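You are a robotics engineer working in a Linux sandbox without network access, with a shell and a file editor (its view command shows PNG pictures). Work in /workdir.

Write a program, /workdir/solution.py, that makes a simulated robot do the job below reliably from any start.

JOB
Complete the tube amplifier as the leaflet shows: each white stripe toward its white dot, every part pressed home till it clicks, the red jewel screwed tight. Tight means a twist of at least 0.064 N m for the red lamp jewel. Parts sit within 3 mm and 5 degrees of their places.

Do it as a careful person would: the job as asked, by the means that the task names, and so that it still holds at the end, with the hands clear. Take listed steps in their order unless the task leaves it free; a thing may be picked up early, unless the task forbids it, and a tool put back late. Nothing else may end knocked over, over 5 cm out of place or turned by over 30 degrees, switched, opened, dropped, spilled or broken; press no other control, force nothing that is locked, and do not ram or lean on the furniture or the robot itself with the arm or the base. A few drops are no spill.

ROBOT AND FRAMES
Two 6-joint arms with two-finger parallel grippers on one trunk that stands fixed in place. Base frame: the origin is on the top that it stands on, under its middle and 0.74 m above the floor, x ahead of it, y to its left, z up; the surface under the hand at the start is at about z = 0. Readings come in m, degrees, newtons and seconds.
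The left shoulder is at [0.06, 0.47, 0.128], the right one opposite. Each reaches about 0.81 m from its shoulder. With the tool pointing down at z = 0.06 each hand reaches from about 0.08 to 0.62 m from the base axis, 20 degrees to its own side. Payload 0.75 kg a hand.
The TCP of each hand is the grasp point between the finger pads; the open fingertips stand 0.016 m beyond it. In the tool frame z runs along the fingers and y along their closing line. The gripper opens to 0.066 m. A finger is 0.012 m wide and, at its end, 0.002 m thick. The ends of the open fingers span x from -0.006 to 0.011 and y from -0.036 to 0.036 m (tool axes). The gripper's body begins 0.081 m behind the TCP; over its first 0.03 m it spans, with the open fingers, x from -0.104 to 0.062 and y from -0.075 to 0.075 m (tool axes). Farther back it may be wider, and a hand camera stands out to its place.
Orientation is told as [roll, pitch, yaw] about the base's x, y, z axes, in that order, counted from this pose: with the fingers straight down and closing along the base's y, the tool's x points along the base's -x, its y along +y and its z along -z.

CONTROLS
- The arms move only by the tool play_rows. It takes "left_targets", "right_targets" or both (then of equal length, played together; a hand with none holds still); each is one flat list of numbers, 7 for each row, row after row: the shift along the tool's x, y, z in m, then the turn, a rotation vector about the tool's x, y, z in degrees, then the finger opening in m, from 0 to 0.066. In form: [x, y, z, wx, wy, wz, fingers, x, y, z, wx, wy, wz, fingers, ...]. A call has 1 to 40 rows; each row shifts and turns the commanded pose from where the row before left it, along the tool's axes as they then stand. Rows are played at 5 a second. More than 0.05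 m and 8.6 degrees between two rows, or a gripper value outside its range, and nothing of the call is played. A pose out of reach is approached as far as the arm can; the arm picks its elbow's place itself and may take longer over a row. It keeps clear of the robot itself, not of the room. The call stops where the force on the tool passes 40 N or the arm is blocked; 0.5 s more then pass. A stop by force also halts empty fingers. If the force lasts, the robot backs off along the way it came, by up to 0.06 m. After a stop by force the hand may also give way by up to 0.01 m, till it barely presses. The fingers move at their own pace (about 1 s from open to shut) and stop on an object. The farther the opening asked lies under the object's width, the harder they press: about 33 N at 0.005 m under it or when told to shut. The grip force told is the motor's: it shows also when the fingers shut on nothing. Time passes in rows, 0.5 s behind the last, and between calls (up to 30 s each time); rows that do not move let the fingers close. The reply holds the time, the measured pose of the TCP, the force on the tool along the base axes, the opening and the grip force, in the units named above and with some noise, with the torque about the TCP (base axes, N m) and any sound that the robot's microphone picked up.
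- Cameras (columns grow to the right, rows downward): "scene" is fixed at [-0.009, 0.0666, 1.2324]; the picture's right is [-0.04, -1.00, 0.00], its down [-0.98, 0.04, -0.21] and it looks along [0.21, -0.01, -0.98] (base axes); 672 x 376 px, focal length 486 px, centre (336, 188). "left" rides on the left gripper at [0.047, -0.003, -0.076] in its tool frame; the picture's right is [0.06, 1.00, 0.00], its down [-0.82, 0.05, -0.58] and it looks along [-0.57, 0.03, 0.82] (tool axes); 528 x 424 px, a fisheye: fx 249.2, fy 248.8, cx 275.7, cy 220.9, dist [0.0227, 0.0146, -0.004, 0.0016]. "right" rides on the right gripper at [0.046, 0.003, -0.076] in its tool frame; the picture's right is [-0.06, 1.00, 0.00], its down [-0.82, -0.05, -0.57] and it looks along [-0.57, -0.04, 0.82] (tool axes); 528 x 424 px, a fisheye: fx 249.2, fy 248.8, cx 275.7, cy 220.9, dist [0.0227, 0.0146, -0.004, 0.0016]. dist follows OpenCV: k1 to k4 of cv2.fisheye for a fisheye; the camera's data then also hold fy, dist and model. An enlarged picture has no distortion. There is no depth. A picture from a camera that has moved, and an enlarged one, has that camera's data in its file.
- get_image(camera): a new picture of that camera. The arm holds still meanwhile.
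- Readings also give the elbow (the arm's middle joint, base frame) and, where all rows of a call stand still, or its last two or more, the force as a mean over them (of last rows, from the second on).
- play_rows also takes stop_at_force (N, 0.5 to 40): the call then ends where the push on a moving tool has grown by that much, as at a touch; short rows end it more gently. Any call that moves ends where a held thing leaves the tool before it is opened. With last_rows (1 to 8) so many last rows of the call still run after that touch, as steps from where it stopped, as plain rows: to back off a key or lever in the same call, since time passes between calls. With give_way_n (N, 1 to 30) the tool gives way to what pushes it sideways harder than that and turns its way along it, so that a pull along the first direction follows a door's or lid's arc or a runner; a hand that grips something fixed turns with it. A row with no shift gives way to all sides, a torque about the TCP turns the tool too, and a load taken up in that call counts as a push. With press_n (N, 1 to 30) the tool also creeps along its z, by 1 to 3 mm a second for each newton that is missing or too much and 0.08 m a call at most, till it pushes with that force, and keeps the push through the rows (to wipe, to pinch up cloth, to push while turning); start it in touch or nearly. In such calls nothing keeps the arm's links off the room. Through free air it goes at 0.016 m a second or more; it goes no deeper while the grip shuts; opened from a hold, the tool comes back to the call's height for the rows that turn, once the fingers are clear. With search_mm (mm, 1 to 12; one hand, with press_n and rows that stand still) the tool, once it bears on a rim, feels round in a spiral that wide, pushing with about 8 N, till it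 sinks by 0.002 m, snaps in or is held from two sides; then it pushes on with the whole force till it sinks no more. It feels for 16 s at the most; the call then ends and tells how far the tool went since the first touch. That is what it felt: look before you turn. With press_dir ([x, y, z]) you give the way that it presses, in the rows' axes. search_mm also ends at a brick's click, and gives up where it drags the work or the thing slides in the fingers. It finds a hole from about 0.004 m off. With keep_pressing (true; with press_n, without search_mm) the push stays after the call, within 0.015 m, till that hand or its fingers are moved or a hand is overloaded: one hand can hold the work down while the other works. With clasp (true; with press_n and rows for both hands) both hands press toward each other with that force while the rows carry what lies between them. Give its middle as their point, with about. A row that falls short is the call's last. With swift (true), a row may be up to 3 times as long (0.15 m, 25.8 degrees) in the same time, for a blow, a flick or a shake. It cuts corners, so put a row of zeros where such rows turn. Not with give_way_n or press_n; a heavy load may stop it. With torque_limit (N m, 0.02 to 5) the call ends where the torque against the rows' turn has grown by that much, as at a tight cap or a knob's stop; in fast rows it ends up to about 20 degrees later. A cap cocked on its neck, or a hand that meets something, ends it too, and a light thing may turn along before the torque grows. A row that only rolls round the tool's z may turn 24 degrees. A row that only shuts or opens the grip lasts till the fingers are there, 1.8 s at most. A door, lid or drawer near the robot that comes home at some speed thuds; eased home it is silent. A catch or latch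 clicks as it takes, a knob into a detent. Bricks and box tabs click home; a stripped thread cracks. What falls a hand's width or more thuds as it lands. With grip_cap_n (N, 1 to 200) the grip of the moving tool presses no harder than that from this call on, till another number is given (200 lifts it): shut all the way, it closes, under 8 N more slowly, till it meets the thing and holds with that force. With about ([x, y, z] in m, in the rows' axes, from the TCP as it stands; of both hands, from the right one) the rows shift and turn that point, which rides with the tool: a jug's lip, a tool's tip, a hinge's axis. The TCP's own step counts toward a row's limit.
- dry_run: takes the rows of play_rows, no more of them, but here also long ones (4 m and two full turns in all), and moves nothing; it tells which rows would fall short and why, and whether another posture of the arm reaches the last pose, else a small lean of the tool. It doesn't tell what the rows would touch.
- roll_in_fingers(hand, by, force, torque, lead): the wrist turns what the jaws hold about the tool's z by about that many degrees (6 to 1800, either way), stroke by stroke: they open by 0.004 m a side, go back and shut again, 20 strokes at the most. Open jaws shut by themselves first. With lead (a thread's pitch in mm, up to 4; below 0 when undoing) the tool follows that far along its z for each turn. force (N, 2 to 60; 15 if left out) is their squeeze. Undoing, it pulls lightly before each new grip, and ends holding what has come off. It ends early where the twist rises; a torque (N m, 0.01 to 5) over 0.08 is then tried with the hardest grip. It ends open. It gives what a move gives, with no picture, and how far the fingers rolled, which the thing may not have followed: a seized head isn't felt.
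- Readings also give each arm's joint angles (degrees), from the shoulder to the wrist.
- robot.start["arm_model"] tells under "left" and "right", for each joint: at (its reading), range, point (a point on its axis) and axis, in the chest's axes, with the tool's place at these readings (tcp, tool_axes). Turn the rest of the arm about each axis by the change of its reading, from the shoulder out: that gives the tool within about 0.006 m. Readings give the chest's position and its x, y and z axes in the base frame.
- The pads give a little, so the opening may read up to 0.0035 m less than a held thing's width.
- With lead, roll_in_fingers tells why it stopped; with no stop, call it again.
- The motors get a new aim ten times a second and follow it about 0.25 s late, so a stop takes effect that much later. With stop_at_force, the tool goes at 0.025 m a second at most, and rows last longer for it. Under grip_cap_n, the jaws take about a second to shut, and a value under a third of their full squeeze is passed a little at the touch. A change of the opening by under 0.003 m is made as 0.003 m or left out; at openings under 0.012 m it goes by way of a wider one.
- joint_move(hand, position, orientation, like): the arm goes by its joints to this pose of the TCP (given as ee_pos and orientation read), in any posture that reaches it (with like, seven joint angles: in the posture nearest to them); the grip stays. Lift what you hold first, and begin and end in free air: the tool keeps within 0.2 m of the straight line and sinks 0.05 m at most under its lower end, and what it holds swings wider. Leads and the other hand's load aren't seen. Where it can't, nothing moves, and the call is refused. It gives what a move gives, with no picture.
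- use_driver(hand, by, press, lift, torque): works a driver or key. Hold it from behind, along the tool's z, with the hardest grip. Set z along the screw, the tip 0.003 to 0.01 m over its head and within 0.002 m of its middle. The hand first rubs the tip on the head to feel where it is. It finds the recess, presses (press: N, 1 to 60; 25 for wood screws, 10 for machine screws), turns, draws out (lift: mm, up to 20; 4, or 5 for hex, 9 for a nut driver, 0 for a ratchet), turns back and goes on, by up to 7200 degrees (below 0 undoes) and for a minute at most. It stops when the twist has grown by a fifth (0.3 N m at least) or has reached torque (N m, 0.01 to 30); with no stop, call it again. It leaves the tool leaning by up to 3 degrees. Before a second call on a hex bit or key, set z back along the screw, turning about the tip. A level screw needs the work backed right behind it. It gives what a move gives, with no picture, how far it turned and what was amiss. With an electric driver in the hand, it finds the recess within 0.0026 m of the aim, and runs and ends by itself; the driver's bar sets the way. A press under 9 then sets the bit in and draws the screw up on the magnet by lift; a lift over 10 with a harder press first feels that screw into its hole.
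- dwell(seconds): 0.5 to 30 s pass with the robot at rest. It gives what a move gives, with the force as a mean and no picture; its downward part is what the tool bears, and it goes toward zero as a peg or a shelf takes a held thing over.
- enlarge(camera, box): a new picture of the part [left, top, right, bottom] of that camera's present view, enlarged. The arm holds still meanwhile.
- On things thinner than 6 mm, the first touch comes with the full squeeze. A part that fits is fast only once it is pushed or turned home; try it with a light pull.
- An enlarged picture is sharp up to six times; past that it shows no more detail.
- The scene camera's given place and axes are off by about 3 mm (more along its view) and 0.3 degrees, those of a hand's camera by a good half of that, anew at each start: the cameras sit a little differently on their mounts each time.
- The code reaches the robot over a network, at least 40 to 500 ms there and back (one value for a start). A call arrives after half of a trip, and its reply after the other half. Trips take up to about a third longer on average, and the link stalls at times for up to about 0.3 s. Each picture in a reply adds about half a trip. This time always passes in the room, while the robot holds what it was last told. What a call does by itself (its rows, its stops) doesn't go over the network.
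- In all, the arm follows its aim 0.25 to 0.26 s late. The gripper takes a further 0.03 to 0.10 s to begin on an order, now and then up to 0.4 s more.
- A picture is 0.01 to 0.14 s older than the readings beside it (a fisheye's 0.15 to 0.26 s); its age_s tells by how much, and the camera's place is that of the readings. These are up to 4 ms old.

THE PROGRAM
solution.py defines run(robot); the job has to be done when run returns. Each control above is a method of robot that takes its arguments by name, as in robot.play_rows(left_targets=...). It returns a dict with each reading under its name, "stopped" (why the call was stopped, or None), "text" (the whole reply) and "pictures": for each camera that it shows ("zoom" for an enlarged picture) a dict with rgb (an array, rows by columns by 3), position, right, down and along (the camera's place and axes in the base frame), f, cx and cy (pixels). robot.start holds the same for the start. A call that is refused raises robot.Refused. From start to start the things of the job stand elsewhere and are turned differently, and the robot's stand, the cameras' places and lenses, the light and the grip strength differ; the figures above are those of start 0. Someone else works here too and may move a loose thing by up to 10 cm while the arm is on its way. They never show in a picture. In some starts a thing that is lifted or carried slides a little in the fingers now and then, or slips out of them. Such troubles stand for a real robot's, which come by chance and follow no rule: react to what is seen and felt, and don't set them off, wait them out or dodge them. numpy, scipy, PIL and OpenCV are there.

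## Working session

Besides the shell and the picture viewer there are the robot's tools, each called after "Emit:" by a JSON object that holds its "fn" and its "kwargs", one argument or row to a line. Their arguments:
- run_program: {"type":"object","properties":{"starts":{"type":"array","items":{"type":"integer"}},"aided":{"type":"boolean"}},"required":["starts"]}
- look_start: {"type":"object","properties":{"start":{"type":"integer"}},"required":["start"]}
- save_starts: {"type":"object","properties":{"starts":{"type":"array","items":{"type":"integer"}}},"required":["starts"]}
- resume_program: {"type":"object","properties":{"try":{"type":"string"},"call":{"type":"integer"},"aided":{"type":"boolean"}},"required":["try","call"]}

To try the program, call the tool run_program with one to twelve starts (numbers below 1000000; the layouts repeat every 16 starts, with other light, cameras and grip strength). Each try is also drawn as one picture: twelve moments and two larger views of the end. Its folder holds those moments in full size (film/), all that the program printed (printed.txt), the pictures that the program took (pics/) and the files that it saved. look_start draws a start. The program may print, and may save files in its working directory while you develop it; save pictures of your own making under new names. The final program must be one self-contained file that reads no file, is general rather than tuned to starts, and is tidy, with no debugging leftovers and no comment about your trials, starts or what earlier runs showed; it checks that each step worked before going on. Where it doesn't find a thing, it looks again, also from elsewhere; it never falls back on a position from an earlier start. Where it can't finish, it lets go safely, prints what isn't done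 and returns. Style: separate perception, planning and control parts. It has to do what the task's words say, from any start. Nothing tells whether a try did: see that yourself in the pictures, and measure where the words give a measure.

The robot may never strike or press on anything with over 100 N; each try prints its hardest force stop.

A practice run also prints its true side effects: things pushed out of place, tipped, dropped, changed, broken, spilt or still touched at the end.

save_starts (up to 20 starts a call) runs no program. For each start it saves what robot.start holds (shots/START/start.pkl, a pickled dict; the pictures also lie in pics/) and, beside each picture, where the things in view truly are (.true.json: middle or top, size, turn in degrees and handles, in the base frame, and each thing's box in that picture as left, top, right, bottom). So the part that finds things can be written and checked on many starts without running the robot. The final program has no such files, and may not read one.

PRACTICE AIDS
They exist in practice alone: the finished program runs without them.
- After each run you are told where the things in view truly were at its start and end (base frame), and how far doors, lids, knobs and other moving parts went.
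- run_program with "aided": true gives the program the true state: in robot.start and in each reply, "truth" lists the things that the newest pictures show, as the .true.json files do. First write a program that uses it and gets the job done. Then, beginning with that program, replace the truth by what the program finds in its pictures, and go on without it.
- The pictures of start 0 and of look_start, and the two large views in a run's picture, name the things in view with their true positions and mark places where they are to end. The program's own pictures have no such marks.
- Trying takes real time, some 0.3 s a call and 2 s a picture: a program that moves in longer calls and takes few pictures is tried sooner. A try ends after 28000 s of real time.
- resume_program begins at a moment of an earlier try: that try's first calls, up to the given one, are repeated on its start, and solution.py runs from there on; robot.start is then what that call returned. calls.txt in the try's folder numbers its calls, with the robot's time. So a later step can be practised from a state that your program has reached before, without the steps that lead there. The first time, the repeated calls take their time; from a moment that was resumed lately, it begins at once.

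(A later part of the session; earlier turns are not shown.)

```bash
cd /workdir; cat src/s7_arm.py; cat dev/h5.py; cat dev/data.py
```

```text
# ======================================================================================
# Control: one arm
# ======================================================================================

COMPLIANCE = np.array([0.105, 0.105, 0.1, 0.7, 0.5, 0.7])  # degrees for each N m
FRICTION_LAG = np.array([0.27, 0.65, 0.45, 0.25, 0.3, 0.35])
NEAR_ENOUGH = np.array([0.025, 0.025, 0.03, 0.07, 0.05, 0.15])
LEAN_GAIN, WIND_UP, TOUCH = 2.3, 0.005, 4.0
CHASSIS_GUESS = (0.35, 0.03)


class Lost(Failed):
    """A part is not where it was taken to be; `place` is where it was last."""

    def __init__(self, message, last_place):
        super().__init__(message)
        self.place = last_place


def sounds_in(reply):
    lines = [line for line in reply["text"].splitlines() if line.startswith("heard")]
    return re.findall(r"snap|pop|crack", " ".join(lines))


def cut_short(reply):
    return bool(reply["stopped"]) or "out of reach" in reply["text"]


class Arm:
    """Moves one arm to true poses in spite of its sag, friction and joint errors."""

    def __init__(self, robot, name, readings, heard):
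        self.robot, self.name, self.readings, self.heard = robot, name, readings, heard
        shoulder = np.add(readings["arm_model"][name]["point"][1], readings["chest position"])
        mount = inverse(self.read_pose()) @ picture_pose(readings["pictures"][name])
        self.kin = Kinematics(name, shoulder, mount, CHASSIS_GUESS)
        self.lens = View(readings["pictures"][name], np.eye(4))
        self.trim, self.opening, self.held, self.grip = np.zeros(6), WIDE_OPEN, None, None
        self.command, self.adrift, self.at_rest = self.resting_command(), True, False

    # ---- state

    def value(self, key):
        return self.readings[f"{self.name}_{key}"]

    def read_pose(self):
        turn = Rotation.from_euler("xyz", self.value("orientation"), degrees=True).as_matrix()
        return frame(turn @ TOOL_DOWN, self.value("ee_pos"))

    def joints(self):
        coarse, fine = np.delete(self.value("joint angles"), 2), self.kin.backward(self.read_pose())
        return fine if np.abs(fine - coarse).max() < 0.5 else coarse

    def pose(self):
        return self.kin.correction(self.joints()) @ self.read_pose()

    def gap(self):
        return round(float(self.value("finger_gap")), 3)

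    def grips(self, kind):
        return -4.5 * MM < self.gap() - kind.width < 3.5 * MM

    def hold(self, part):
        """Note that the part, at its present pose, rides with the tool."""
        self.held, self.grip = part, inverse(self.pose()) @ part.pose

    def carried(self):
        self.held.pose = self.pose() @ self.grip
        return self.held

    def cargo(self):
        return part_balls(self.held.kind, self.grip) if self.held else np.zeros((0, 4))

    def balls(self):
        return np.r_[hand_balls(self.gap()), self.cargo()]

    def solids(self, loaded=True):
        load = self.carried().solids() if loaded and self.held else []
        return arm_solids(self.kin, self.joints(), self.gap()) + load

    # ---- talking to the robot

    def call(self, control, **arguments):
        reply = getattr(self.robot, control)(**arguments)
        self.readings.update(reply)
        self.heard.update(sounds_in(reply))
        self.at_rest = False
        if cut_short(reply):
            self.command, self.adrift = self.resting_command(), True
        if self.held and self.opening == 0 and self.gap() < 0.6 * self.held.kind.width:
            part, self.held = self.carried(), None
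            raise Lost(f"the {part.kind.name} slipped out of the fingers", part.middle)
        return reply

    def play(self, commands, **options):
        """Play commanded poses as rows."""
        for first in range(0, len(commands), 40):
            rows = []
            for command in commands[first:first + 40]:
                step = inverse(self.command) @ command
                rows += [*place(step), *np.degrees(rot_vector(axes(step))), self.opening]
                self.command = command
            reply = self.call("play_rows", **{self.name + "_targets": [float(v) for v in rows]}, **options)
            if cut_short(reply):
                break
        return reply

    def anchor(self):
        """Make the commanded pose known exactly again."""
        command = self.resting_command()
        angles = Rotation.from_matrix(axes(command) @ TOOL_DOWN).as_euler("xyz", degrees=True)
        reply = self.call("joint_move", hand=self.name, position=place(command).tolist(),
                          orientation=angles.tolist(), like=np.insert(self.joints(), 2, 0).tolist())
        if not cut_short(reply):
            self.command, self.adrift = command, False

    def set_fingers(self, opening):
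        self.opening = opening
        for _ in range(3):
            if self.value("finger_force") > 5 if opening == 0 else abs(self.gap() - opening) < 0.0035:
                return
            self.play([self.command])

    def limit_grip(self, force):
        self.play([self.command], grip_cap_n=force)

    # ---- moving

    def aim(self, joints):
        """The commanded joint angles at which the arm hangs at these readings."""
        return joints - COMPLIANCE * self.kin.gravity_torques(joints) + self.trim

    def resting_command(self):
        return self.kin.forward(self.aim(self.joints()))

    def commands_through(self, aims):
        """Commanded poses that lead through commanded joint angles, linear in the joints."""
        here, commands = self.kin.backward(self.command), []
        for goal in aims:
            count = int(np.abs(goal - here).max() / 20) + 1
            while True:
                poses = np.r_[[commands[-1] if commands else self.command],
                              self.kin.forward(np.linspace(here, goal, count + 1)[1:])]
                shifts, turns = pose_gap(poses[:-1], poses[1:])
                excess = max(shifts.max() / 0.045, turns.max() / rad(8.3))
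                if excess <= 1:
                    break
                count = max(count + 1, int(count * excess))
            here, commands = goal, commands + list(poses[1:])
        return commands

    def follow(self, waypoints, free=True, **options):
        """Go through joint readings, leading each joint by its friction. In free air, what is
        left over at the end corrects the next moves."""
        aims, reached = [], self.joints()
        for joints in waypoints:
            way = np.sign(joints - reached) * (np.abs(joints - reached) > NEAR_ENOUGH)
            aims.append(self.aim(joints) + FRICTION_LAG * way)
            reached = np.where(way, joints, reached)
        reply = self.play(self.commands_through(aims), **options)
        if reply["stopped"] and free:
            raise Failed(f"the {self.name} arm was stopped: {reply['stopped']}")
        if free and not cut_short(reply):
            self.trim = np.clip(self.trim + 0.3 * np.abs(way) * (reached - self.joints()), -0.8, 0.8)
        return reply

    def glide(self, pose, step=0.012, free=True):
        """Go to a pose in a straight line."""
        joints = self.kin.joints_for(straight_line(self.pose(), pose, step))
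        if self.kin.room(joints).min() < -4 or np.abs(np.diff(np.r_[[self.joints()], joints], axis=0)).max() > 40:
            raise Failed(f"the {self.name} arm cannot go straight on")
        return self.follow(joints, free)

    def miss(self, pose):
        """How far the fingertips and the ends of the held part are from where this pose puts them."""
        points = np.r_[[[0, 0.015, FINGER_TIP], [0, -0.015, FINGER_TIP]], self.cargo()[:, :3]]
        return length(transform(self.pose(), points) - transform(pose, points)).max()

    def settle(self, pose, tolerance, tries=4):
        """Creep up on a nearby pose; every move ends a little differently."""
        for _ in range(tries):
            if self.miss(pose) > tolerance:
                self.glide(pose)

    def height_over(self, pose):
        return place(self.pose())[2] - place(pose)[2]

    # ---- feeling and pressing

    def foot_error(self, pose):
        """Where the held part's foot, or else the fingertips, are against where this pose puts them."""
        foot = place(self.grip) if self.held else PAD + UP * FINGER_TIP
        return transform(self.pose(), foot) - transform(pose, foot)

    def poise(self, pose, tries):
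        """Come down to a pose from just above it, again and again till the foot is right over its place."""
        for attempt in range(tries):
            self.glide(shifted(pose, 0.007 * UP), free=False)
            self.glide(pose, free=False)
            error = self.foot_error(pose)
            if length(error * [1, 1, 0.15]) < (0.45 + 0.05 * attempt) * MM:
                return
            self.command, self.adrift = shifted(self.command, 0.4 * error), True

    def sink(self, pose):
        """Creep on down toward a pose till the tool touches something. Creeping has none of a move's
        scatter, and it is steered so that the foot stays over its place."""
        while True:
            start = self.pose()
            goal = self.kin.joints_for(shifted(start, -self.foot_error(pose) * [1, 1, 0] - 0.015 * UP))
            aim = self.kin.backward(self.command) + self.aim(goal) - self.aim(self.joints())
            way = unit(place(inverse(self.command) @ self.kin.forward(aim)))
            self.play([self.command] * 5, press_n=TOUCH, press_dir=way.tolist())
            sunk = -self.height_over(start)
            touches = sunk < 0.4 * MM
            self.command, self.adrift = self.command @ frame(position=way * (WIND_UP if touches else sunk)), True
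            if touches or self.height_over(pose) < -0.004:
                return

    def lean(self, force, since):
        """Bear down with about this many newtons more, without pushing to the side, and make up for
        what has given way since the tool had that pose."""
        joints = self.joints()
        given = self.kin.joints_for(shifted(self.pose(), self.height_over(since) * UP)) - joints
        levers = (place(self.kin.true_pose(joints + 0.01 * np.eye(6))) - place(self.kin.true_pose(joints))) / rad(0.01)
        aim = self.kin.backward(self.command) + 0.8 * given - LEAN_GAIN * COMPLIANCE * force * levers[:, 2]
        return self.play(self.commands_through([aim]))

    def push(self):
        return self.value("force")[2]

    def relax(self, opening):
        """Stop bearing on anything. The fingers go to the opening meanwhile, lest they pry what they hold."""
        self.opening = opening
        self.play(self.commands_through([self.aim(self.joints())]))

    # ---- pictures

    def picture(self, box=None):
        if not self.at_rest:
            self.call("dwell", seconds=0.5)
            self.at_rest = True
        if box is None:
            picture = self.robot.get_image(camera=self.name)["pictures"][self.name]
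        else:
            picture = self.robot.enlarge(camera=self.name, box=[int(v) for v in box])["pictures"]["zoom"]
        return View(picture, self.kin.camera_pose(self.joints(), picture_pose(picture)))

    def eye(self):
        return place(self.pose() @ self.kin.camera_in_tool())

    def close_up(self, points, margin=12):
        """An enlarged picture that takes in the given points."""
        pixels = self.lens.project(points, self.pose() @ self.kin.camera_in_tool())
        half = np.clip(np.ptp(pixels, axis=0).max() / 2 + margin, 44, 150)
        middle = np.clip((pixels.min(0) + pixels.max(0)) / 2, half, self.lens.size - half)
        return self.picture([*(middle - half), *(middle + half)])


# ======================================================================================
# Control: both arms in the scene
# ======================================================================================

class Cell:
    """Takes the arms from place to place without touching anything."""

    def __init__(self, robot):
        readings, self.heard = dict(robot.start), Counter()
        self.robot, self.arms = robot, [Arm(robot, name, readings, self.heard) for name in SIDES]
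        self.scene = Scene([TABLE] + BEYOND_TABLE + CHASSIS + FITTINGS + BOARD)
        self.planner = Planner(self.scene, self.arms)
        self.other = self.planner.other

    def travel_to_joints(self, arm, goal):
        """Go to joint angles, with the other arm making way if need be."""
        for _ in range(3):
            if arm.adrift:
                with suppress(self.robot.Refused):
                    arm.anchor()
            route = self.planner.path(arm, goal)
            if route is None and not self.parked(self.other(arm)) and goal is not PARKED:
                self.park(self.other(arm))
                route = self.planner.path(arm, goal)
            if route is None:
                raise Failed(f"there is no free way for the {arm.name} arm")
            arm.follow(np.repeat(route, 2, 0)[:-1])
            if np.abs(arm.joints() - goal).max() < 2.5:
                return
            arm.adrift = True
        raise Failed(f"the {arm.name} arm does not get to its place")

    def travel(self, arm, pose):
        self.travel_to_joints(arm, arm.kin.joints_for(pose))

    @staticmethod
    def parked(arm):
        return np.abs(arm.joints() - PARKED).max() < 3

    def park(self, arm):
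        if not self.parked(arm):
            self.travel_to_joints(arm, PARKED)

    def make_way(self, arm, *poses):
        """Park the other arm if it stands near where this one is to go."""
        other = self.other(arm)
        if self.planner.gaps(arm, np.stack(poses)[None], arm.balls(), other.solids())[0] < 0.025:
            self.park(other)


_run=run
CFG=eval(open('/workdir/dev/cfg.txt').read())
class Enough(BaseException): pass
def run(robot):
    robot=instrument(robot); c=CFG.get(start_no(),{})
    pr=Assembler.prepare; fails=[0]
    def prepare(self,seat,attempt):
        fails[0]+=attempt>1
        if fails[0]>c.get('fails',CFG.get('fails',8)) or attempt>c.get('att',CFG.get('att',5)): log('ENOUGH'); raise Enough()
        return pr(self,seat,attempt)
    Assembler.prepare=prepare
    try:
        if 'state' in c or 'seats' in c:
            cell=load_state(robot,'/workdir/runs/'+c['state']) if 'state' in c else cached_cell(robot)
            A=Assembler(cell,Observer(cell)); A.done={SEATS[i] for i in DONE}
            if 'seats' in c: A.done|={s for i,s in enumerate(SEATS) if i not in c['seats']}
            try: A.assemble()
            except Failed as e: print(e)
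            A.clear_hands()
        else: _run(robot)
    except Enough: pass
    log('END t',now(),'calls',NCALL[0],'cpu',time.process_time(),'rss',__import__('resource').getrusage(0).ru_maxrss//1024)
import sys,json,glob; sys.path.insert(0,'/workdir/dev')
from lib import *
from util import *
def survey(s):
    D=pickle.load(open(f'/workdir/data/survey{s}.pkl','rb'))
    return [vload(z) for d in D for z in d[3]],[(vload(d[1]),vload(d[2])) for d in D]
def truth(s):
    T={}
    for f in glob.glob(f'/workdir/shots/{s%16}/pics/*.true.json'):
        for x in json.load(open(f))['things']: T[(x['name'],tuple(x['centre']))]=x
    C=np.array([x for x in T.values() if 'chassis' in x['name']][0]['centre'])*[1,1,0]
    return [(x['name'],np.array(x['centre'])-C,x['yaw'],x['tilt']) for x in T.values() if 'chassis' not in x['name']],C
def mosaic(Z,z=0.012,res=0.001,X=(0.32,-0.36),Y=(0.75,-0.75)):
    xs=np.arange(X[0],X[1],-res); ys=np.arange(Y[0],Y[1],-res)
    P=np.stack([*np.meshgrid(xs,ys,indexing='ij'),np.full((len(xs),len(ys)),z)],-1)
    out=np.zeros((len(xs),len(ys),3),np.uint8); best=np.full(out.shape[:2],9.); n=np.zeros(out.shape[:2],int)
    for v in Z:
        px=v.project(P); ok=v.shows(px); d=length((P-v.eye)[...,:2]); n+=ok; ok&=d<best
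        out[ok]=sample(v.rgb,px[ok]); best[ok]=d[ok]
    return out,n
KN={'small tube':SMALL_TUBE,'blue capacitor':CAPACITOR,'black power tube':POWER_TUBE,'brown rectifier tube':RECTIFIER,'tube shield':SHIELD,'pointer knob':KNOB,'jewel':JEWEL}
def posed(k,c,axis): R=axes_from(axis,UP if abs(axis[2])<.9 else X_AXIS); return frame(R,c-R@k.middle)
def overlay(v,k,pose,half=None,n=396,pts=None):
    c=transform(pose,k.middle); half=half or max(k.height,2*k.radius)*0.6
    A=axes_from(c-v.eye,v.pose[:3,0]); im=centred(v,c,half,n)
    P=part_edges(k,pose,v.eye)[0] if pts is None else pts; P=P[~hidden(v.blinds,P,v.eye,.0005)]
    l=(P-v.eye)@A; uv=(l[:,:2]/l[:,2:]*length(c-v.eye)+half)/2/half*n-.5
    for u in uv: cv2.circle(im,(int(u[0]*16),int(u[1]*16)),10,(0,255,0),-1,cv2.LINE_AA,4)
    return im
```

```bash
cd /workdir; cat src/s4_view.py src/s5_parts.py
```

```text
# ======================================================================================
# Perception: pictures
# ======================================================================================

EDGE_NOISE = 0.6


def sample(image, pixels):
    """The image's values at an array of sub-pixel places."""
    flat = pixels.reshape(-1, 2).astype(np.float32)
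    width = min(len(flat), 4096)
    grid = np.concatenate([flat, np.zeros((-len(flat) % width, 2), np.float32)]).reshape(-1, width, 2)
    values = cv2.remap(image, grid, None, cv2.INTER_LINEAR, borderMode=cv2.BORDER_REPLICATE)
    return values.reshape(-1, *image.shape[2:])[:len(flat)].reshape(*pixels.shape[:-1], *image.shape[2:])


def picture_pose(picture):
    u, _, vt = np.linalg.svd(np.stack([picture["right"], picture["down"], picture["along"]], 1))
    return frame(u @ vt, picture["position"])


class View:
    """A picture with its lens and the camera's pose in the chassis frame. `blinds` may stand in the
    way; `slack` is how far the camera's place may be off against that of the views it is used with."""

    slack = 0.0

    def __init__(self, picture, pose):
        self.rgb = np.ascontiguousarray(picture["rgb"])
        self.focal = np.array([picture["f"], picture.get("fy", picture["f"])], float)
        self.centre = np.array([picture["cx"], picture["cy"]]) - 0.5
        self.fisheye = picture["dist"] if picture.get("model") == "fisheye" else None
        self.pose, self.read_pose = pose, picture_pose(picture)
        self.size = np.array(self.rgb.shape[1::-1])
        self.blinds = list(CHASSIS)

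    @property
    def eye(self):
        return self.pose[:3, 3]

    def taken_as_exact(self):
        twin = copy(self)
        twin.slack, twin.edges = 0.0, self.edges
        return twin

    def gray(self):
        return cv2.cvtColor(self.rgb, cv2.COLOR_RGB2GRAY).astype(np.float32)

    @cached_property
    def edges(self):
        """Sharp edges as bytes: strength times cosine and sine of twice their direction."""
        tone = np.sqrt(self.rgb.astype(np.float32) + 8)
        tone = cv2.GaussianBlur(tone, (0, 0), 0.8) - cv2.GaussianBlur(tone, (0, 0), 4)
        dx, dy = cv2.Sobel(tone, -1, 1, 0), cv2.Sobel(tone, -1, 0, 1)
        xx, yy, xy = (cv2.transform(product, np.ones((1, 3))) for product in (dx * dx, dy * dy, dx * dy))
        scale = 2.5 * cv2.GaussianBlur(xx + yy, (0, 0), 2.5) + EDGE_NOISE
        return (np.clip(np.dstack([yy - xx, -2 * xy]) / scale[..., None], -1, 1) * 127 + 128).astype(np.uint8)

    def edge_strength(self, pixels, directions):
        """How well an edge with the given direction in the picture shows, from -1 to 1."""
        (x, y), found = np.moveaxis(unit(directions), -1, 0), (sample(self.edges, pixels) - 128.0) / 127
        return found[..., 0] * (x * x - y * y) + found[..., 1] * 2 * x * y

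    def _bent(self, angle):
        k, square = self.fisheye, angle * angle
        return 1 + square * (k[0] + square * (k[1] + square * (k[2] + square * k[3])))

    def project(self, points, pose=None):
        pose = self.pose if pose is None else pose
        local = (np.asarray(points) - pose[:3, 3]) @ pose[:3, :3]
        if self.fisheye is None:
            return local[..., :2] / np.maximum(local[..., 2:], 1e-4) * self.focal + self.centre
        out = np.hypot(local[..., :1], local[..., 1:2]) + 1e-12
        angle = np.arctan2(out, local[..., 2:])
        return local[..., :2] * (angle * self._bent(angle) / out) * self.focal + self.centre

    def rays(self, pixels):
        flat = (np.asarray(pixels, float) - self.centre) / self.focal
        if self.fisheye is None:
            local = np.concatenate([flat, np.ones_like(flat[..., :1])], -1)
        else:
            angle = out = np.linalg.norm(flat, axis=-1, keepdims=True) + 1e-12
            for _ in range(8):
                angle = out / self._bent(angle)
            local = np.concatenate([flat * np.sin(angle) / out, np.cos(angle)], -1)
        return unit(local @ self.pose[:3, :3].T)

    def on_level(self, pixels, height):
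        rays = self.rays(pixels)
        return self.eye + rays * (height - self.eye[2]) / np.minimum(rays[..., 2:], -1e-3)

    def shows(self, pixels, margin=3):
        return np.all((pixels > margin) & (pixels < self.size - 1 - margin), -1)

    def edge_normals(self, points, tangents, outward):
        """Where edge points fall in the picture, and the edges' outward normals there."""
        pixels = self.project(points)
        along = self.project(points + 1e-4 * tangents) - pixels
        normals = unit(np.stack([along[:, 1], -along[:, 0]], 1))
        facing = np.sum(normals * (self.project(points + 1e-4 * outward) - pixels), 1, keepdims=True)
        return pixels, normals * np.where(facing < 0, -1, 1)


def peak_offsets(strength, offsets, reach):
    """For each row of strengths: the refined offset and the height of its best peak."""
    best = np.clip(np.argmax(strength * np.exp(-0.5 * (offsets / reach) ** 2), 1), 2, len(offsets) - 3)
    rows = np.arange(len(best))
    before, top, after = (strength[rows, best + k] for k in (-2, 0, 2))
    shift = 0.5 * (before - after) / np.minimum(before - 2 * top + after, -1e-3)
    return offsets[best] + np.clip(shift, -1, 1) * (offsets[2] - offsets[0]), top


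# ======================================================================================
# Perception: the chassis
# ======================================================================================

def chassis_marks():
    """Edge points on the chassis with normals that point from bright to dark."""
    rings = [((*p, OCTAL_TOP), 0.0155, 24, 1) for p in OCTAL_SOCKETS]
    rings += [((*p, NOVAL_TOP), 0.011, 20, 1) for p in NOVAL_SOCKETS]
    rings += [((*p, NOVAL_TOP), 0.0065, 14, -1) for p in NOVAL_SOCKETS]
    rings += [((*p, DECK), 0.002, 8, 1) for p in WHITE_DOTS]
    drawn = [(*circle(centre, radius, count), sign) for centre, radius, count, sign in rings]
    return np.concatenate([p for p, _, _ in drawn]), np.concatenate([n * sign for _, n, sign in drawn])


MARKS, MARK_NORMALS = chassis_marks()
MARK_TANGENTS = np.cross(MARK_NORMALS, UP)
ANY_WAY, LEVEL_ONLY = np.repeat([0.05, 0.01], 3), np.array([1e-4, 1e-4, 0.05, 0.01, 0.01, 1e-5])


def search_chassis(view, reach, turns):
    """Camera poses at which the chassis marks match the picture roughly, the best first."""
    blurred = cv2.GaussianBlur(np.log(view.gray() + 10), (0, 0), 2.0)
    slope = np.stack([cv2.Sobel(blurred, -1, 1, 0), cv2.Sobel(blurred, -1, 0, 1)], -1)
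    slope /= np.linalg.norm(slope, axis=-1, keepdims=True) + 0.15
    xs, ys = (np.arange(-r, r + 1e-6, 0.004) for r in reach)
    shifts = np.stack([*np.meshgrid(xs, ys), np.zeros((len(ys), len(xs)))], -1).reshape(-1, 3)
    found = []
    for turn in turns:
        pose = nudged(view.pose, np.r_[0, 0, turn, 0, 0, 0], view.eye)
        scores = []
        for chunk in np.array_split(shifts, len(shifts) // 1500 + 1):
            points = MARKS[::3] + chunk[:, None]
            pixels = view.project(points, pose)
            normals = unit(view.project(points + 1e-4 * MARK_NORMALS[::3], pose) - pixels)
            scores.append(np.sum(-np.sum(sample(slope, pixels) * normals, -1) * view.shows(pixels), 1))
        scores = np.concatenate(scores)
        for _ in range(2):
            best = np.argmax(scores)
            found.append((scores[best], shifted(pose, -shifts[best])))
            scores[np.linalg.norm(shifts - shifts[best], axis=1) < 0.02] = -np.inf
    return [pose for _, pose in sorted(found, key=lambda item: -item[0])]


def fit_chassis(view, pose, spread):
    """Refine a camera pose on the marks, within the spread of its turn and shift. Returns the pose, its
    weights and the count of marks met."""
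    gray, seen = view.gray(), copy(view)
    seen.pose, shown = pose, ~hidden(view.blinds, MARKS + MM * UP, place(pose))
    for reach in (6, 4, 2.5, 1.5):
        pixels, normals = seen.edge_normals(MARKS, MARK_TANGENTS, MARK_NORMALS)
        offsets = np.arange(-reach - 1, reach + 1.01, 0.5)
        profile = sample(gray, pixels[:, None] + normals[:, None] * offsets[:, None])
        gaps, strength = peak_offsets(profile[:, :-4] - profile[:, 4:], offsets[2:-2], reach)
        usable = shown & seen.shows(pixels) & (strength > 12)
        slopes = np.stack([np.sum((seen.project(MARKS, nudged(seen.pose, 1e-5 * e, DECK_MIDDLE)) - pixels)
                                  * normals, 1) * 1e5 for e in np.eye(6)], 1)
        step = np.zeros(6)
        for scale in (reach, reach / 2, reach / 4, reach / 4):
            weight = usable / (1 + ((slopes @ step - gaps) / scale) ** 2)
            information = slopes.T @ (slopes * weight[:, None]) + np.diag(spread ** -2.0)
            step = np.linalg.solve(information, slopes.T @ (weight * gaps))
        seen.pose = nudged(seen.pose, step, DECK_MIDDLE)
    met = int(np.sum(usable & (np.abs(slopes @ step - gaps) < 0.4)))
    floor = np.diag(np.r_[[rad(0.04)] * 3, [0.00012] * 3] ** 2)
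    weights = np.linalg.cholesky(np.linalg.inv(0.25 * np.linalg.inv(information) + floor)).T
    return seen.pose, weights, met


def find_chassis(view, reach, turns, count, spread):
    """The best fit of the chassis from the camera's own pose and from some rough matches."""
    poses = [view.pose] + search_chassis(view, reach, turns)[:count]
    return max((fit_chassis(view, pose, spread) for pose in poses), key=lambda fit: fit[2])


# ======================================================================================
# Perception: the pose of one part
# ======================================================================================

def spread_along(line, spacing):
    """Evenly spaced points on a line of (height, radius) pairs, with its direction there."""
    points, directions = [], []
    for a, b in zip(line, line[1:]):
        count = max(1, round(length(b - a) / spacing))
        points.append(a + (b - a) * (np.arange(count)[:, None] + 0.5) / count)
        directions.append(np.tile(unit(b - a), (count, 1)))
    return np.concatenate(points), np.concatenate(directions)


@cache
def edge_samples(kind, spacing):
    outline = [np.concatenate(x) for x in zip(*(spread_along(o, spacing) for o in kind.outlines))]
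    rims = [circle(UP * z, r, round(2 * np.pi * r / spacing / 1.3)) for z, r in kind.rims]
    points, normals = (np.concatenate(x) for x in zip(*rims))
    return *outline, points, np.cross(UP, normals)


@cache
def dome_samples(kind, spacing):
    """Points on the folds of a part's dome, their directions, and the normals below and above them."""
    dome, found = kind.outlines[-1], []
    slopes = np.r_[unit(np.diff(dome, axis=0)), [[0, -1]]]
    for (z, r), below, above in zip(dome[1:], slopes, slopes[1:]):
        points, out = circle(UP * z, r, round(2 * np.pi * r / spacing))
        found.append([points, np.cross(UP, out), *(out * dz - UP * dr for dz, dr in (below, above))])
    return [np.concatenate(x) for x in zip(*found)]


def part_edges(kind, pose, eye, spacing=2 * MM):
    """Points on the part's edges that show from the eye, with the edges' directions."""
    outline, slope, rim_points, rim_directions = edge_samples(kind, spacing)
    eye = transform(inverse(pose), eye)
    (z, r), (dz, dr) = outline.T, slope.T
    cosine = (r + dr / dz * (eye[2] - z)) / (np.hypot(eye[0], eye[1]) + 1e-9)
    grazed = np.abs(cosine) < 0.97
    z, r, dz, dr, swing = z[grazed], r[grazed], dz[grazed], dr[grazed], np.arccos(cosine[grazed])
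    points, directions = [rim_points], [rim_directions]
    if kind.domed:
        folds, along, below, above = dome_samples(kind, spacing)
        on_skyline = dot(below, eye - folds) * dot(above, eye - folds) < 0
        in_front = dot(np.cross(rim_directions, UP), unit(eye - rim_points)) > -0.25
        points, directions = [rim_points[in_front], folds[on_skyline]], [rim_directions[in_front], along[on_skyline]]
    for side in (1, -1):
        out = level_directions(np.arctan2(eye[1], eye[0]) + side * swing)
        points.append(out * r[:, None] + UP * z[:, None])
        directions.append(unit(np.cross(out * dz[:, None] - UP * dr[:, None], points[-1] - eye)))
    points, directions = np.concatenate(points), np.concatenate(directions)
    shown = ~hidden(kind.opaque, points, eye, -0.05 * MM)
    shown &= np.abs(dot(directions, unit(points - eye))) < 0.9
    return transform(pose, points[shown]), directions[shown] @ axes(pose).T


def edge_profiles(kind, pose, views, offsets, drift=np.zeros(3)):
    """For the part's edge points in all views: their place, their normal, the picture's edge strength at
    offsets along that normal, the size of a pixel there, and the view's slack, which `drift` takes up."""
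    found = []
    for view in views:
        points, directions = part_edges(kind, shifted(pose, view.slack * drift), view.eye)
        pixels = view.project(points)
        shown = view.shows(pixels) & ~hidden(view.blinds, points, view.eye, 0.5 * MM)
        points, directions, pixels = points[shown], directions[shown], pixels[shown]
        normals = unit(np.cross(directions, points - view.eye))
        across = (view.project(points + 1e-4 * normals) - pixels) * 1e4
        along = view.project(points + 1e-4 * directions) - pixels
        if len(points):
            strength = view.edge_strength(pixels[:, None] + across[:, None] * offsets[:, None], along[:, None])
            found.append((points, normals, strength, 1 / length(across), np.full((len(points), 1), view.slack)))
    return [np.concatenate(x) for x in zip(*found)] if found else None


def doubt(rotation, turns, shifts):
    """A covariance from spreads in degrees and millimetres about and along the rotation's axes."""
    root = np.kron(np.eye(2), rotation) * np.r_[rad(turns), np.multiply(shifts, MM)]
    return root @ root.T


ANY_POSE = doubt(np.eye(3), [17] * 3, [10] * 3)


def fit_part(kind, pose, views, reach=4 * MM, doubts=ANY_POSE):
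    """Move a part's pose till its edges lie on those of the pictures. The roll is kept.

    `doubts` is the covariance of the given pose: turn about the part's middle, then shift.
    """
    hold, moved = block_diag(np.linalg.inv(doubts), np.eye(3)), np.zeros(9)
    for width in np.geomspace(reach / 2, 0.25 * MM, 5):
        offsets = np.linspace(-2.5, 2.5, 41) * max(width, 0.5 * MM)
        profiles = edge_profiles(kind, pose, views, offsets, moved[6:])
        if profiles is None:
            break
        points, normals, strength, pixel, slack = profiles
        middle, axis = transform(pose, kind.middle), pointing(pose)
        slopes = np.c_[np.cross(points - middle, normals), normals, normals * slack]
        slopes[:, :3] -= np.outer(slopes[:, :3] @ axis, axis)
        strength, step = np.maximum(strength, 0) ** 2, np.zeros(9)
        spread = np.hypot(width, pixel)
        for _ in range(6):
            near = np.exp(-0.5 * ((offsets - (slopes @ step)[:, None]) / spread[:, None]) ** 2)
            votes = strength * near
            total = votes.sum(1)
            weight = total / (total + 0.02 * near.sum(1) + 1e-9) / (4 * spread) ** 2
            gaps = votes @ offsets / (total + 1e-9)
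            step = np.linalg.solve(slopes.T @ (slopes * weight[:, None]) + hold,
                                   slopes.T @ (weight * gaps) - hold @ moved)
        step[:3] -= axis * (step[:3] @ axis)
        pose, moved = nudged(pose, step[:6], middle), moved + step
    return pose


def as_seen_in(view, kind, pose):
    """The pose fitted to one view alone, so that the error of its camera's place drops out."""
    spread = max(view.slack, 0.7 * MM)
    return fit_part(kind, pose, [view.taken_as_exact()], 2 * spread, doubt(np.eye(3), [0.7] * 3, [spread / MM] * 3))


def edge_score(kind, pose, views):
    """The share of the part's edges that the pictures bear out."""
    offsets = np.linspace(-0.6, 0.6, 9) * MM
    profiles = [edge_profiles(kind, as_seen_in(view, kind, pose) if view.slack else pose, [view], offsets)
                for view in views]
    matches = np.concatenate([[0.0] * 25] + [found[2].max(1) for found in profiles if found])
    return matches.mean()


# For each tint, the ranges of red over green, of blue over green and of its brightness against the ground.
TINTS = {"blue": [(0.1, 1.05), (1.2, 9), (0.1, 9)], "red": [(2.7, 99), (0.1, 9), (0.1, 9)],
         "black": [(0.85, 1.7), (0.45, 1.15), (0.01, 0.55)], "brown": [(1.5, 2.6), (0.1, 0.9), (0.3, 0.8)],
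         "cream": [(0.9, 1.25), (0.75, 1.1), (1.0, 9)], "dusky": [(0.9, 1.27), (0.77, 1.1), (0.3, 0.88)],
         "grey": [(0.9, 1.25), (0.75, 1.1), (0.6, 1.8)]}


def surface_colour(kind, pose, stretch, view):
    """The median colour of a stretch of the part's surface, or None if it hardly shows."""
    eye = transform(inverse(pose), view.eye)
    z, r = spread_along(stretch, 2 * MM)[0].T
    out = level_directions(np.arctan2(eye[1], eye[0]) + np.linspace(-0.6, 0.6, 7))
    points = (out[:, None] * (r[:, None] + 0.1 * MM) + UP * (z[:, None] + 0.1 * MM)).reshape(-1, 3)
    points = transform(pose, points[~hidden(kind.opaque, points, eye, -0.1 * MM)])
    pixels = view.project(points[~hidden(view.blinds, points, view.eye)])
    pixels = pixels[view.shows(pixels)]
    return np.median(sample(view.rgb, pixels), 0) + 1 if len(pixels) > 3 else None


def tint_score(kind, pose, views, rough=False):
    """How well the colours at this pose suit the kind, from 0.3 to 1. For a rough pose, only the
    kind's first tint counts."""
    around, misfit = circle(transform(pose, kind.middle), kind.height / 2 + 0.015, 32)[0], 0.0
    grounds = [np.median(sample(view.rgb, view.project(around)).mean(1)) + 1 for view in views]
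    for tint, stretch in list(kind.tints.items())[:1 if rough else None]:
        colours = [surface_colour(kind, pose, stretch, view) for view in views]
        shades = [[c[0] / c[1], c[2] / c[1], c.mean() / ground] for c, ground in zip(colours, grounds) if c is not None]
        shade = np.median(shades, 0) if shades else None
        misfit += np.sum(np.log(shade / np.clip(shade, *np.transpose(TINTS[tint]))) ** 2) if shades else 0.025
    return 0.3 + 0.7 * np.exp(-misfit / 0.2 ** 2)


def end_for_end(kind, pose):
    return pose @ frame(rot_x(np.pi), UP * kind.height)


def slid_into_place(kind, pose, views, reach):
    """The pose slid along the part's axis to where the edges across it match best."""
    offsets = np.arange(-reach, reach + 1e-6, 0.4 * MM)
    profiles = edge_profiles(kind, pose, views, offsets)
    if profiles is None:
        return pose
    normals, strength = profiles[1:3]
    columns = np.round((np.outer(normals @ pointing(pose), offsets) + reach) / (0.4 * MM)).astype(int)
    votes = np.take_along_axis(np.maximum(strength, 0), np.minimum(columns, len(offsets) - 1), 1).sum(0)
    return shifted(pose, pointing(pose) * offsets[np.argmax(np.convolve(votes, np.ones(3), "same"))])


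def shape_score(kind, pose, views):
    """How well the pictures bear out a part's shape at this pose. A knob's pointer tells its top."""
    score = edge_score(kind, pose, views)
    if kind is KNOB:
        evidence, seen = stripe_evidence(kind, pose, views)
        score *= 1 + 0.4 * (min(evidence.max(), 0.6) - 0.3) * min(seen.max(), 1)
    return score


def fit_score(kind, pose, views):
    """How well shape and colours suit a part that rests on the table at this pose."""
    return shape_score(kind, pose, views) * tint_score(kind, pose, views)


def surprise(kind, pose, expected, doubts):
    """The squared distance of a pose from the expected one, counted in spreads. Ends are not told apart."""
    axis = pointing(pose) * np.sign(pointing(pose) @ pointing(expected))
    step = np.r_[np.cross(pointing(expected), axis), transform(pose, kind.middle) - transform(expected, kind.middle)]
    return step @ np.linalg.solve(doubts, step)


def best_fit(kind, poses, views, reach, doubts=ANY_POSE, score=fit_score):
    """The best of the fits from several guesses, as (score, pose). The first guess is the likeliest."""
    fits = [fit_part(kind, pose, views, reach, doubts) for pose in poses]
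    slid = [slid_into_place(kind, pose, views, 2 * reach) for pose in fits]
    fits += [fit_part(kind, b, views, 2 * MM, doubts) for a, b in zip(fits, slid) if pose_gap(a, b)[0] > 1 * MM]
    return max(((score(kind, pose, views), pose) for pose in fits),
               key=lambda fit: fit[0] - 0.1 * np.log1p(surprise(kind, fit[1], poses[0], doubts) / 8))


ROLLS = rad(np.arange(0, 360, 1.5))


def line_tones(kind, pose, line, view):
    """For every roll and for points on a line along the part: the logarithms of the colours in five
    columns (the outer two lie beside a stripe), and how squarely the points face the view."""
    (z, r), (dz, dr) = (x.T for x in spread_along(line, length(line[1] - line[0]) / 9))
    out = level_directions(ROLLS[:, None, None] + np.array([-2.4, -0.8, 0, 0.8, 2.4]) * MM / r[:, None])
    points = transform(pose, (out * r[:, None, None] + UP * z[:, None, None]).reshape(-1, 3)).reshape(out.shape)
    pixels, middles = view.project(points), points[:, :, 2]
    normals = (out[:, :, 2] * dz[:, None] - UP * dr[:, None]) @ axes(pose).T
    facing = dot(normals, unit(view.eye - middles)) * view.shows(pixels[:, :, 2])
    facing *= ~hidden(view.blinds, middles.reshape(-1, 3), view.eye).reshape(facing.shape)
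    return np.log(sample(view.rgb, pixels) + 20.0), facing


def stripe_on_dark(kind, pose, view):
    """For every roll: how much a stripe there outshines its sides, and how well the place shows."""
    tones, facing = line_tones(kind, pose, kind.stripe, view)
    tones, weights = tones.mean(-1), np.clip(facing - 0.15, 0, 0.5)
    contrast = tones[..., 1:4].mean(-1) - 0.7 * tones[..., ::4].max(-1) - 0.3 * tones[..., ::4].min(-1)
    return (contrast * weights).sum(1) / (weights.sum(1) + 0.05), 2 * weights.mean(1)


def stripe_on_glass(kind, pose, view):
    """The same for clear glass, where anything may show beside the stripe. Unlike a glint, the stripe
    is even, and just a shade lighter than the base under it."""
    tones, facing = line_tones(kind, pose, kind.stripe, view)
    base, base_facing = line_tones(kind, pose, kind.tints["cream"], view)
    colour = tones[:, :, 1:4].mean((1, 2), keepdims=True)
    differences = np.mean((tones - colour) ** 2, -1)
    sides = np.minimum(np.sqrt(differences[..., ::4]), 0.5).mean(1).min(1)
    lighter = (colour - base[:, :, 1:4]).mean((1, 2, 3))
    misfit = np.sqrt(differences[..., 1:4].mean((1, 2))) + np.maximum(np.abs(lighter - 0.24) - 0.07, 0)
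    seen = np.clip(8 * np.minimum(facing.min(1), base_facing.mean(1)) - 3.7, 0, 1)
    return sides / (misfit + 0.02) / 7 * (seen > 0), seen


def stripe_evidence(kind, pose, views):
    """For every roll: how much speaks for the white stripe being there, and how well it showed."""
    total, seen = np.zeros(len(ROLLS)), np.zeros(len(ROLLS))
    for view in views:
        evidence, weight = (stripe_on_glass if kind is SMALL_TUBE else stripe_on_dark)(kind, pose, view)
        total, seen = total + evidence * weight, seen + weight
    return total / (seen + 0.15), seen


def find_stripe(kind, pose, view):
    """The stripe's roll from the pose's x axis, how clearly it showed, and how well each roll showed."""
    evidence, seen = stripe_evidence(kind, as_seen_in(view, kind, pose), [view])
    best = np.argmax(evidence)
    near = np.arange(best - 6, best + 7)
    peak = np.maximum(evidence[near % len(ROLLS)] - 0.4 * evidence[best], 1e-9)
    return peak @ near / peak.sum() * ROLLS[1], evidence[best], seen
```

```bash
cd /workdir/runs/026_start137; grep -nE "^FILL|^!!|^LISTED|END" log.txt | cut -c1-420 | head -70; ls; ls st | head -50; ls pics | wc -l; cat ../../dev/devtools.py | head -150
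```

```text
151:LISTED cpu 33 views 52 capab 0.77 [41.6 387.5 26.5]; tubeb 0.75 [61.5 314.3 24.7]; knobp 0.73 [-301.2 -151.4 9.5]; shiet 0.72 [69.4 -214.1 22.2]; knobp 0.70 [125.0 -241.4 19.7]; capab 0.68 [-193.2 289.5 15.7]; shiet 0.67 [-138.0 -207.8 22.0]; tubes 0.64 [-206.1 -147.5 10.0]; tubes 0.63 [-207.1 -394.9 10.0]; knobp 0.63 [-126.3 -342.3 18.5]; tubeb 0.62 [-12.1 246.2 57.4]; tubeb 0.62 [-171.6 335.2 20.8]; shiet 0.58 
152:FILL@269 t280 0 blue capacitor 1 attempt 1
233:!! check@334 Failed: the blue capacitor does not sit right
234:FILL@334 t397 0 blue capacitor 1 attempt 2
272:FILL@359 t435 0 blue capacitor 1 attempt 3
331:FILL@404 t496 1 blue capacitor 2 attempt 1
483:!! feel_in@536 Failed: the blue capacitor did not go into its seat
488:FILL@539 t660 1 blue capacitor 2 attempt 2
577:FILL@616 t771 2 black power tube 1 attempt 1
629:FILL@660 t831 3 black power tube 2 attempt 1
729:FILL@745 t973 4 black power tube 3 attempt 1
800:FILL@804 t1064 5 black power tube 4 attempt 1
881:FILL@871 t1168 6 brown rectifier attempt 1
969:FILL@945 t1279 7 small tube 1 attempt 1
1049:FILL@1016 t1412 8 small tube 2 attempt 1
1124:FILL@1081 t1515 9 small tube 3 attempt 1
1207:FILL@1154 t1624 10 tube shield 1 attempt 1
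1306:FILL@1233 t1742 11 tube shield 2 attempt 1
1312:!! take@1237 Lost: the tube shield is not where it was seen
1313:FILL@1237 t1755 11 tube shield 2 attempt 2
1330:LISTED cpu 27 views 10 shiet 0.54 [198.8 -557.4 13.2]
1457:FILL@1371 t1989 12 tube shield 3 attempt 1
1463:!! take@1375 Lost: the tube shield is not where it was seen
1464:FILL@1375 t2000 12 tube shield 3 attempt 2
1481:LISTED cpu 27 views 10 shiet 0.47 [206.5 -567.4 13.2]
1486:!! take@1402 Lost: the tube shield is not where it was seen
1487:FILL@1402 t2068 12 tube shield 3 attempt 3
1502:LISTED cpu 27 views 10 shiet 0.58 [211.6 -539.3 13.2]
1518:!! take@1439 Lost: the tube shield is not where it was seen
1519:FILL@1439 t2150 12 tube shield 3 attempt 4
1533:LISTED cpu 21 views 8 shiet 0.57 [221.9 -561.1 13.2]
1538:!! take@1461 Lost: the tube shield is not where it was seen
1539:FILL@1461 t2206 12 tube shield 3 attempt 5
1554:LISTED cpu 20 views 10 shiet 0.35 [185.0 -529.1 13.2]
1559:!! take@1486 Lost: the tube shield is not where it was seen
1560:FILL@1486 t2263 12 tube shield 3 attempt 6
1575:LISTED cpu 26 views 10 shiet 0.51 [228.5 -541.9 13.2]
1591:!! take@1523 Lost: the tube shield is not where it was seen
1592:FILL@1523 t2345 12 tube shield 3 attempt 7
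1606:LISTED cpu 23 views 8 shiet 0.56 [231.1 -561.2 13.2]
1611:!! take@1545 Lost: the tube shield is not where it was seen
1612:FILL@1545 t2404 12 tube shield 3 attempt 8
1625:LISTED cpu 22 views 8 shiet 0.55 [227.3 -542.7 17.5]
1636:!! close_on@1571 Lost: the fingers did not get round the tube shield
1638:END t 2466.5 calls 1571 cpu 343.634351309 rss 384
calls.txt
film
film.png
log.txt
ov
pics
printed.txt
solution.py
st
1016.pkl
1081.pkl
1154.pkl
1233.pkl
1237.pkl
1371.pkl
1375.pkl
1402.pkl
1439.pkl
1461.pkl
1486.pkl
1523.pkl
1545.pkl
269.pkl
334.pkl
359.pkl
404.pkl
539.pkl
616.pkl
660.pkl
745.pkl
804.pkl
871.pkl
945.pkl
756
import pickle, time, os, sys
np.set_printoptions(precision=4, suppress=True, linewidth=200)
def wrap(angle): return (angle + np.pi) % (2 * np.pi) - np.pi
def dump(name, obj):
    pickle.dump(obj, open(name + '.pkl', 'wb'))
def vstate(v):
    return {k:x for k,x in v.__dict__.items() if k not in ("edges","blinds")}
def vload(d):
    v = View.__new__(View); v.blinds=list(CHASSIS); v.__dict__.update(d); return v
def start_no(): return int(os.getcwd().split('start')[-1].split('_')[0])
def dtruth(robot,r=None):
    t=(r or robot.start)['truth']; C=np.array([x for x in robot.start['truth'] if 'chassis' in x['name']][0]['centre'])*[1,1,0]
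    return [(x['name'],np.array(x['centre'])-C,x['yaw'],x['tilt']) for x in t]
def cube(p,r): return np.asarray(p)+r*np.r_[np.eye(3),-np.eye(3)]
def centred(v,p,half,n=396,xhint=None,ticks=0.01):
    A=axes_from(p-v.eye,v.pose[:3,0] if xhint is None else xhint); g=(np.arange(n)+.5)/n*2*half-half
    im=sample(v.rgb,v.project(p+g[None,:,None]*A[:,0]+g[:,None,None]*A[:,1])).copy()
    for t in np.arange(-int(half/ticks),int(half/ticks)+1)*ticks:
        k=int((t+half)/2/half*n)
        if 0<=k<n: im[:6 if abs(t)>1e-9 else 12,k]=(255,255,0); im[k,:6 if abs(t)>1e-9 else 12]=(255,255,0)
    return im
def show(tag,a,r=None):
    r=r or a.reading
    extra=[l for l in r['text'].split('\n') if not l.startswith(('left_','right_','chest','t:','left joints','right joints'))]
    print(tag,'t',r['t'],'p',a.pose()[:3,3]*1000,'F',a.value('force'),'Tq',a.value('ft_torque'),'gap',a.value('finger_gap'),a.value('finger_force'),r['stopped'],extra)
KK={k.name:k for k in KIT}
DONE=[]; LOG=None; SHOTS=[]; NCALL=[0]; CELL_=[None]
def log(*a):
    global LOG
    if LOG is None: LOG=open('log.txt','a')
    print(*a,file=LOG,flush=True)
def now(): return CELL_[0].arms[0].readings['t'] if CELL_[0] else 0
def mm(x): return '['+' '.join('%.1f'%(v*1e3) for v in x)+']'
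def deg(x): return '['+' '.join('%.1f'%v for v in np.degrees(x))+']'
def doverlay(v,k,pose,n=300,text=''):
    c=transform(pose,k.middle); half=max(k.height*0.62,2*k.radius*0.9)
    A=axes_from(c-v.eye,v.pose[:3,0]); im=centred(v,c,half,n)
    P=part_edges(k,pose,v.eye,3*MM)[0]; P=P[~hidden(v.blinds,P,v.eye,.0005)]
    for Q,col in ((P,(0,255,0)),)+(((transform(pose,k.stripe[:,::-1]@np.array([[1,0,0],[0,0,1.]])),(255,0,255)),) if k.stripe is not None else ()):
        l=(Q-v.eye)@A; uv=(l[:,:2]/l[:,2:]*length(c-v.eye)+half)/2/half*n-.5
        for u in uv: cv2.circle(im,(int(u[0]*16),int(u[1]*16)),9 if col[0]==0 else 28,col,-1,cv2.LINE_AA,4)
    cv2.putText(im,text,(8,n-6),0,0.42,(255,255,0),1,cv2.LINE_AA)
    return im
def instrument(robot):
    """Wrap the classes with logging."""
    class Counted:
        Refused=robot.Refused; start=robot.start
        def __getattr__(s,name):
            def f(**k):
                NCALL[0]+=1
                return getattr(robot,name)(**k)
            return f
    call=Arm.call
    def logged_call(self,control,**k):
        try: return call(self,control,**k)
        finally:
            r=self.readings; extra=[l for l in r['text'].split('\n') if not l.startswith(('left_','right_','chest','t:','left joints','right joints','truth'))]
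            n=len(k.get(self.name+'_targets',[]))//7
            log('    #%d t%.1f %s %s%s p%s F%s T%s gap %.1f/%.0f %s'%(NCALL[0],r['t'],self.name[0],control[:4],n or '',mm(place(self.pose())),self.value('force'),self.value('ft_torque'),self.value('finger_gap')*1e3,self.value('finger_force'),' | '.join(extra)[:420]))
    Arm.call=logged_call
    views=[]
    cu=Observer.close_up
    def close_up(self,arm,part,*a):
        v=cu(self,arm,part,*a); views.append(v); return v
    Observer.close_up=close_up
    def watch(name,get):
        o=getattr(Observer,name)
        def g(self,*a,**k):
            views.clear(); part=get(*a); before=(a[0].carried() if name=='measure_held' else part).pose.copy(); r='EXC'; c=time.process_time()
            try:
                r=o(self,*a,**k); return r
            finally:
                sc=[shape_score(part.kind,part.pose,[v]) for v in views]
                st=[find_stripe(part.kind,part.pose,v) for v in views] if part.kind.stripe is not None else []
                t=' grip %s axis %s'%(mm(transform(a[0].grip,part.kind.middle)),deg(pointing(a[0].grip)[:2])) if name=='measure_held' else ' at %s axis %s roll %.1f'%(mm(place(part.pose)),deg(pointing(part.pose)[:2]),np.degrees(wrap(np.arctan2(part.pose[1,0],part.pose[0,0])-np.pi)))
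                log('  %s@%d %s r=%s score %s moved %s turn %s%s known %d stripes %s cpu %.1f'%(name,NCALL[0],part.kind.name,'ok' if isinstance(r,np.ndarray) else str(r)[:5],np.round(sc,2),mm(part.middle-transform(before,part.kind.middle)),deg(rot_vector(axes(part.pose)@axes(before).T)),t,part.roll_known+part.stripe_seen*1,['%.0f:%.2f'%(np.degrees(wrap(s[0])),s[1]) for s in st],time.process_time()-c))
                os.makedirs('ov',exist_ok=True)
                if views:
                    cv2.imwrite('ov/%04d.jpg'%NCALL[0],np.hstack([doverlay(v,part.kind,part.pose,text='%d %s %.2f'%(NCALL[0],name[-4:],s)) for v,s in zip(views,sc)])[...,::-1])
                    dump('ov/%04d'%NCALL[0],dict(kind=part.kind.name,before=before,after=part.pose,name=name,tool=a[0].pose() if name!='measure_at_rest' else None,views=[(dict(vstate(v),rgb=cv2.imencode('.png',v.rgb)[1]),[(s.corners,s.planes) for s in v.blinds]) for v in views]))
        setattr(Observer,name,g)
    watch('confirm',lambda arm,part:part); watch('measure_held',lambda arm,*a:arm.held); watch('measure_at_rest',lambda part,arms:part)
    def trace(cls,name,fmt=lambda *a:''):
        o=getattr(cls,name); static=isinstance(cls.__dict__[name],staticmethod)
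        def g(*a,**k):
            name in ('fill','insert') or log('%s@%d t%.0f %s'%(name.upper(),NCALL[0],now(),fmt(*(a if static else a[1:]))))
            try: return o(*a,**k)
            except Exception as e:
                if not getattr(e,'logged',0): log('!! %s@%d %s: %s'%(name,NCALL[0],type(e).__name__,e)); e.logged=1
                raise
        setattr(cls,name,staticmethod(g) if static else g)
    trace(Assembler,'fill'); trace(Assembler,'insert')
    trace(Assembler,'close_on',lambda arm,part,pose:'%s tilt %.0f at %s q%s'%(arm.name,np.degrees(grasp_tilt(inverse(part.pose)@pose)),mm(place(pose)),arm.kin.joints_for(pose).round()))
    trace(Assembler,'hand_over',lambda g,t:'cost %.1f'%g.cost)
    for n in ('take','put_down','line_up','press','screw_tight','regrasp_for','press_on_top','lift','unseat','check','clear_hands'): trace(Assembler,n)
    trace(Assembler,'feel_in',lambda arm,seat,*a:'tilt %.1f q%s'%(np.degrees(grasp_tilt(arm.grip)),arm.joints().round()))
    trace(Assembler,'stroke',lambda arm,seat,poses,o:'%s n%d tilt %.0f'%(arm.name,len(poses),np.degrees(np.arccos(-poses[0][2,2]))))
    trace(Observer,'calibrate'); trace(Observer,'first_survey')
    ln=Arm.lean; HOME=[np.eye(4)]
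    def lean(self,force,*a):
        r=ln(self,force,*a); log('  LEAN %.1f'%force,mm(place(self.pose())-place(HOME[0])),deg(rot_vector(axes(self.pose())@axes(HOME[0]).T)),self.value('force'),self.value('ft_torque'),dict(self.heard)); return r
    Arm.lean=lean
    sk=Arm.sink
    def sink(self,pose):
        HOME[0]=pose; e=self.foot_error(pose); n=NCALL[0]; sk(self,pose)
        log('  SINK from',mm(e),'to',mm(self.foot_error(pose)),'tcp',mm(place(self.pose())-place(pose)),'calls',NCALL[0]-n,self.value('force'),dict(self.heard))
    Arm.sink=sink
    po=Arm.poise
    def poise(self,pose,tries):
        n=NCALL[0]; po(self,pose,tries); log('  POISE tries',(NCALL[0]-n)//2,mm(self.foot_error(pose)))
    Arm.poise=poise
    af=Kinematics.allow_for
    def allow_for(self,slide): log('  SLIDE',mm(place(slide)),deg(rot_vector(axes(slide)))); af(self,slide)
    Kinematics.allow_for=allow_for
    trace(Observer,'follow_chassis')
    lp=Observer.list_parts
    def list_parts(self,views,area):
        c=time.process_time(); lp(self,views,area); log('LISTED cpu %.0f views %d'%(time.process_time()-c,len(views)),'; '.join('%s %.2f %s'%(p.kind.name.split()[-1][:4]+p.kind.name[0],p.score,mm(p.middle)) for p in self.scene.loose if within(area,p.middle)))
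    Observer.list_parts=list_parts
    ci=Cell.__init__
    def cell_init(self,r): ci(self,r); CELL_[0]=self
    Cell.__init__=cell_init
    fl=Assembler.prepare
    def fill(self,seat,attempt):
        os.makedirs('st',exist_ok=True); DONE[:]=[SEATS.index(s) for s in self.done]; save_state(self.cell,'st/%d'%NCALL[0])
        log('FILL@%d t%.0f %d %s attempt %d'%(NCALL[0],now(),SEATS.index(seat),seat.name,attempt)); return fl(self,seat,attempt)
    Assembler.prepare=fill
    trace(Observer,'survey',lambda *a:str(a))
    return Counted()
def mkpart(d): return Part(**{k.replace('roll_known','stripe_seen'):v for k,v in dict(d,kind=KK[d['kind']]).items() if k!='misses'})
def save_state(cell,name):
    P=lambda p:None if p is None else dict(p.__dict__,kind=p.kind.name)
    dump(name,dict(arms={a.name:dict(kin=(a.kin.errors,a.kin.mount,a.kin.shoulder),slide=a.kin.slide,held=P(a.held),lens=vstate(a.lens),**{k:getattr(a,k) for k in ('trim','opening','grip','command','adrift')}) for a in cell.arms},
        readings={k:v for k,v in cell.arms[0].readings.items() if k not in ('pictures','truth')},
        obstacles=[(s.corners,s.planes) for s in cell.scene.obstacles],loose=[P(p) for p in cell.scene.loose],seated={SEATS.index(s):P(p) for s,p in cell.scene.seated.items()},ncall=NCALL[0],done=list(DONE)))
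def load_state(robot,name):
    D=pickle.load(open(name,'rb')); P=lambda d:None if d is None else mkpart(d)
    first=pickle.load(open('/workdir/shots/0/start.pkl','rb'))
    robot.start=dict(D['readings'],pictures=first['pictures']); cell=Cell(robot); NCALL[0]=D['ncall']
    for a in cell.arms:
        d=dict(D['arms'][a.name]); e,a.kin.mount,a.kin.shoulder=d.pop('kin'); a.kin.slide=d.pop('slide',np.eye(4)); a.kin._set_errors(e); a.held=P(d.pop('held')); a.lens=vload(d.pop('lens')); a.__dict__.update(d)
    cell.scene.fixed+=stand_solids([a.kin for a in cell.arms]); cell.scene.obstacles=[Solid(*s) for s in D['obstacles']]
    cell.scene.loose=[P(p) for p in D['loose']]; cell.scene.seated={SEATS[i]:P(p) for i,p in dict(D['seated']).items()}
    CELL_[0]=cell; DONE[:]=D.get('done',list(dict(D['seated'])))
    return cell
def cached_cell(robot):
    s=start_no(); cell=CELL_[0]=Cell(robot)
    cal=pickle.load(open(f'/workdir/dev/kin/{s}.pkl','rb'))
    for a in cell.arms:
        e,a.kin.sightings,a.kin.mount=cal[a.name]; a.kin._set_errors(e)
```

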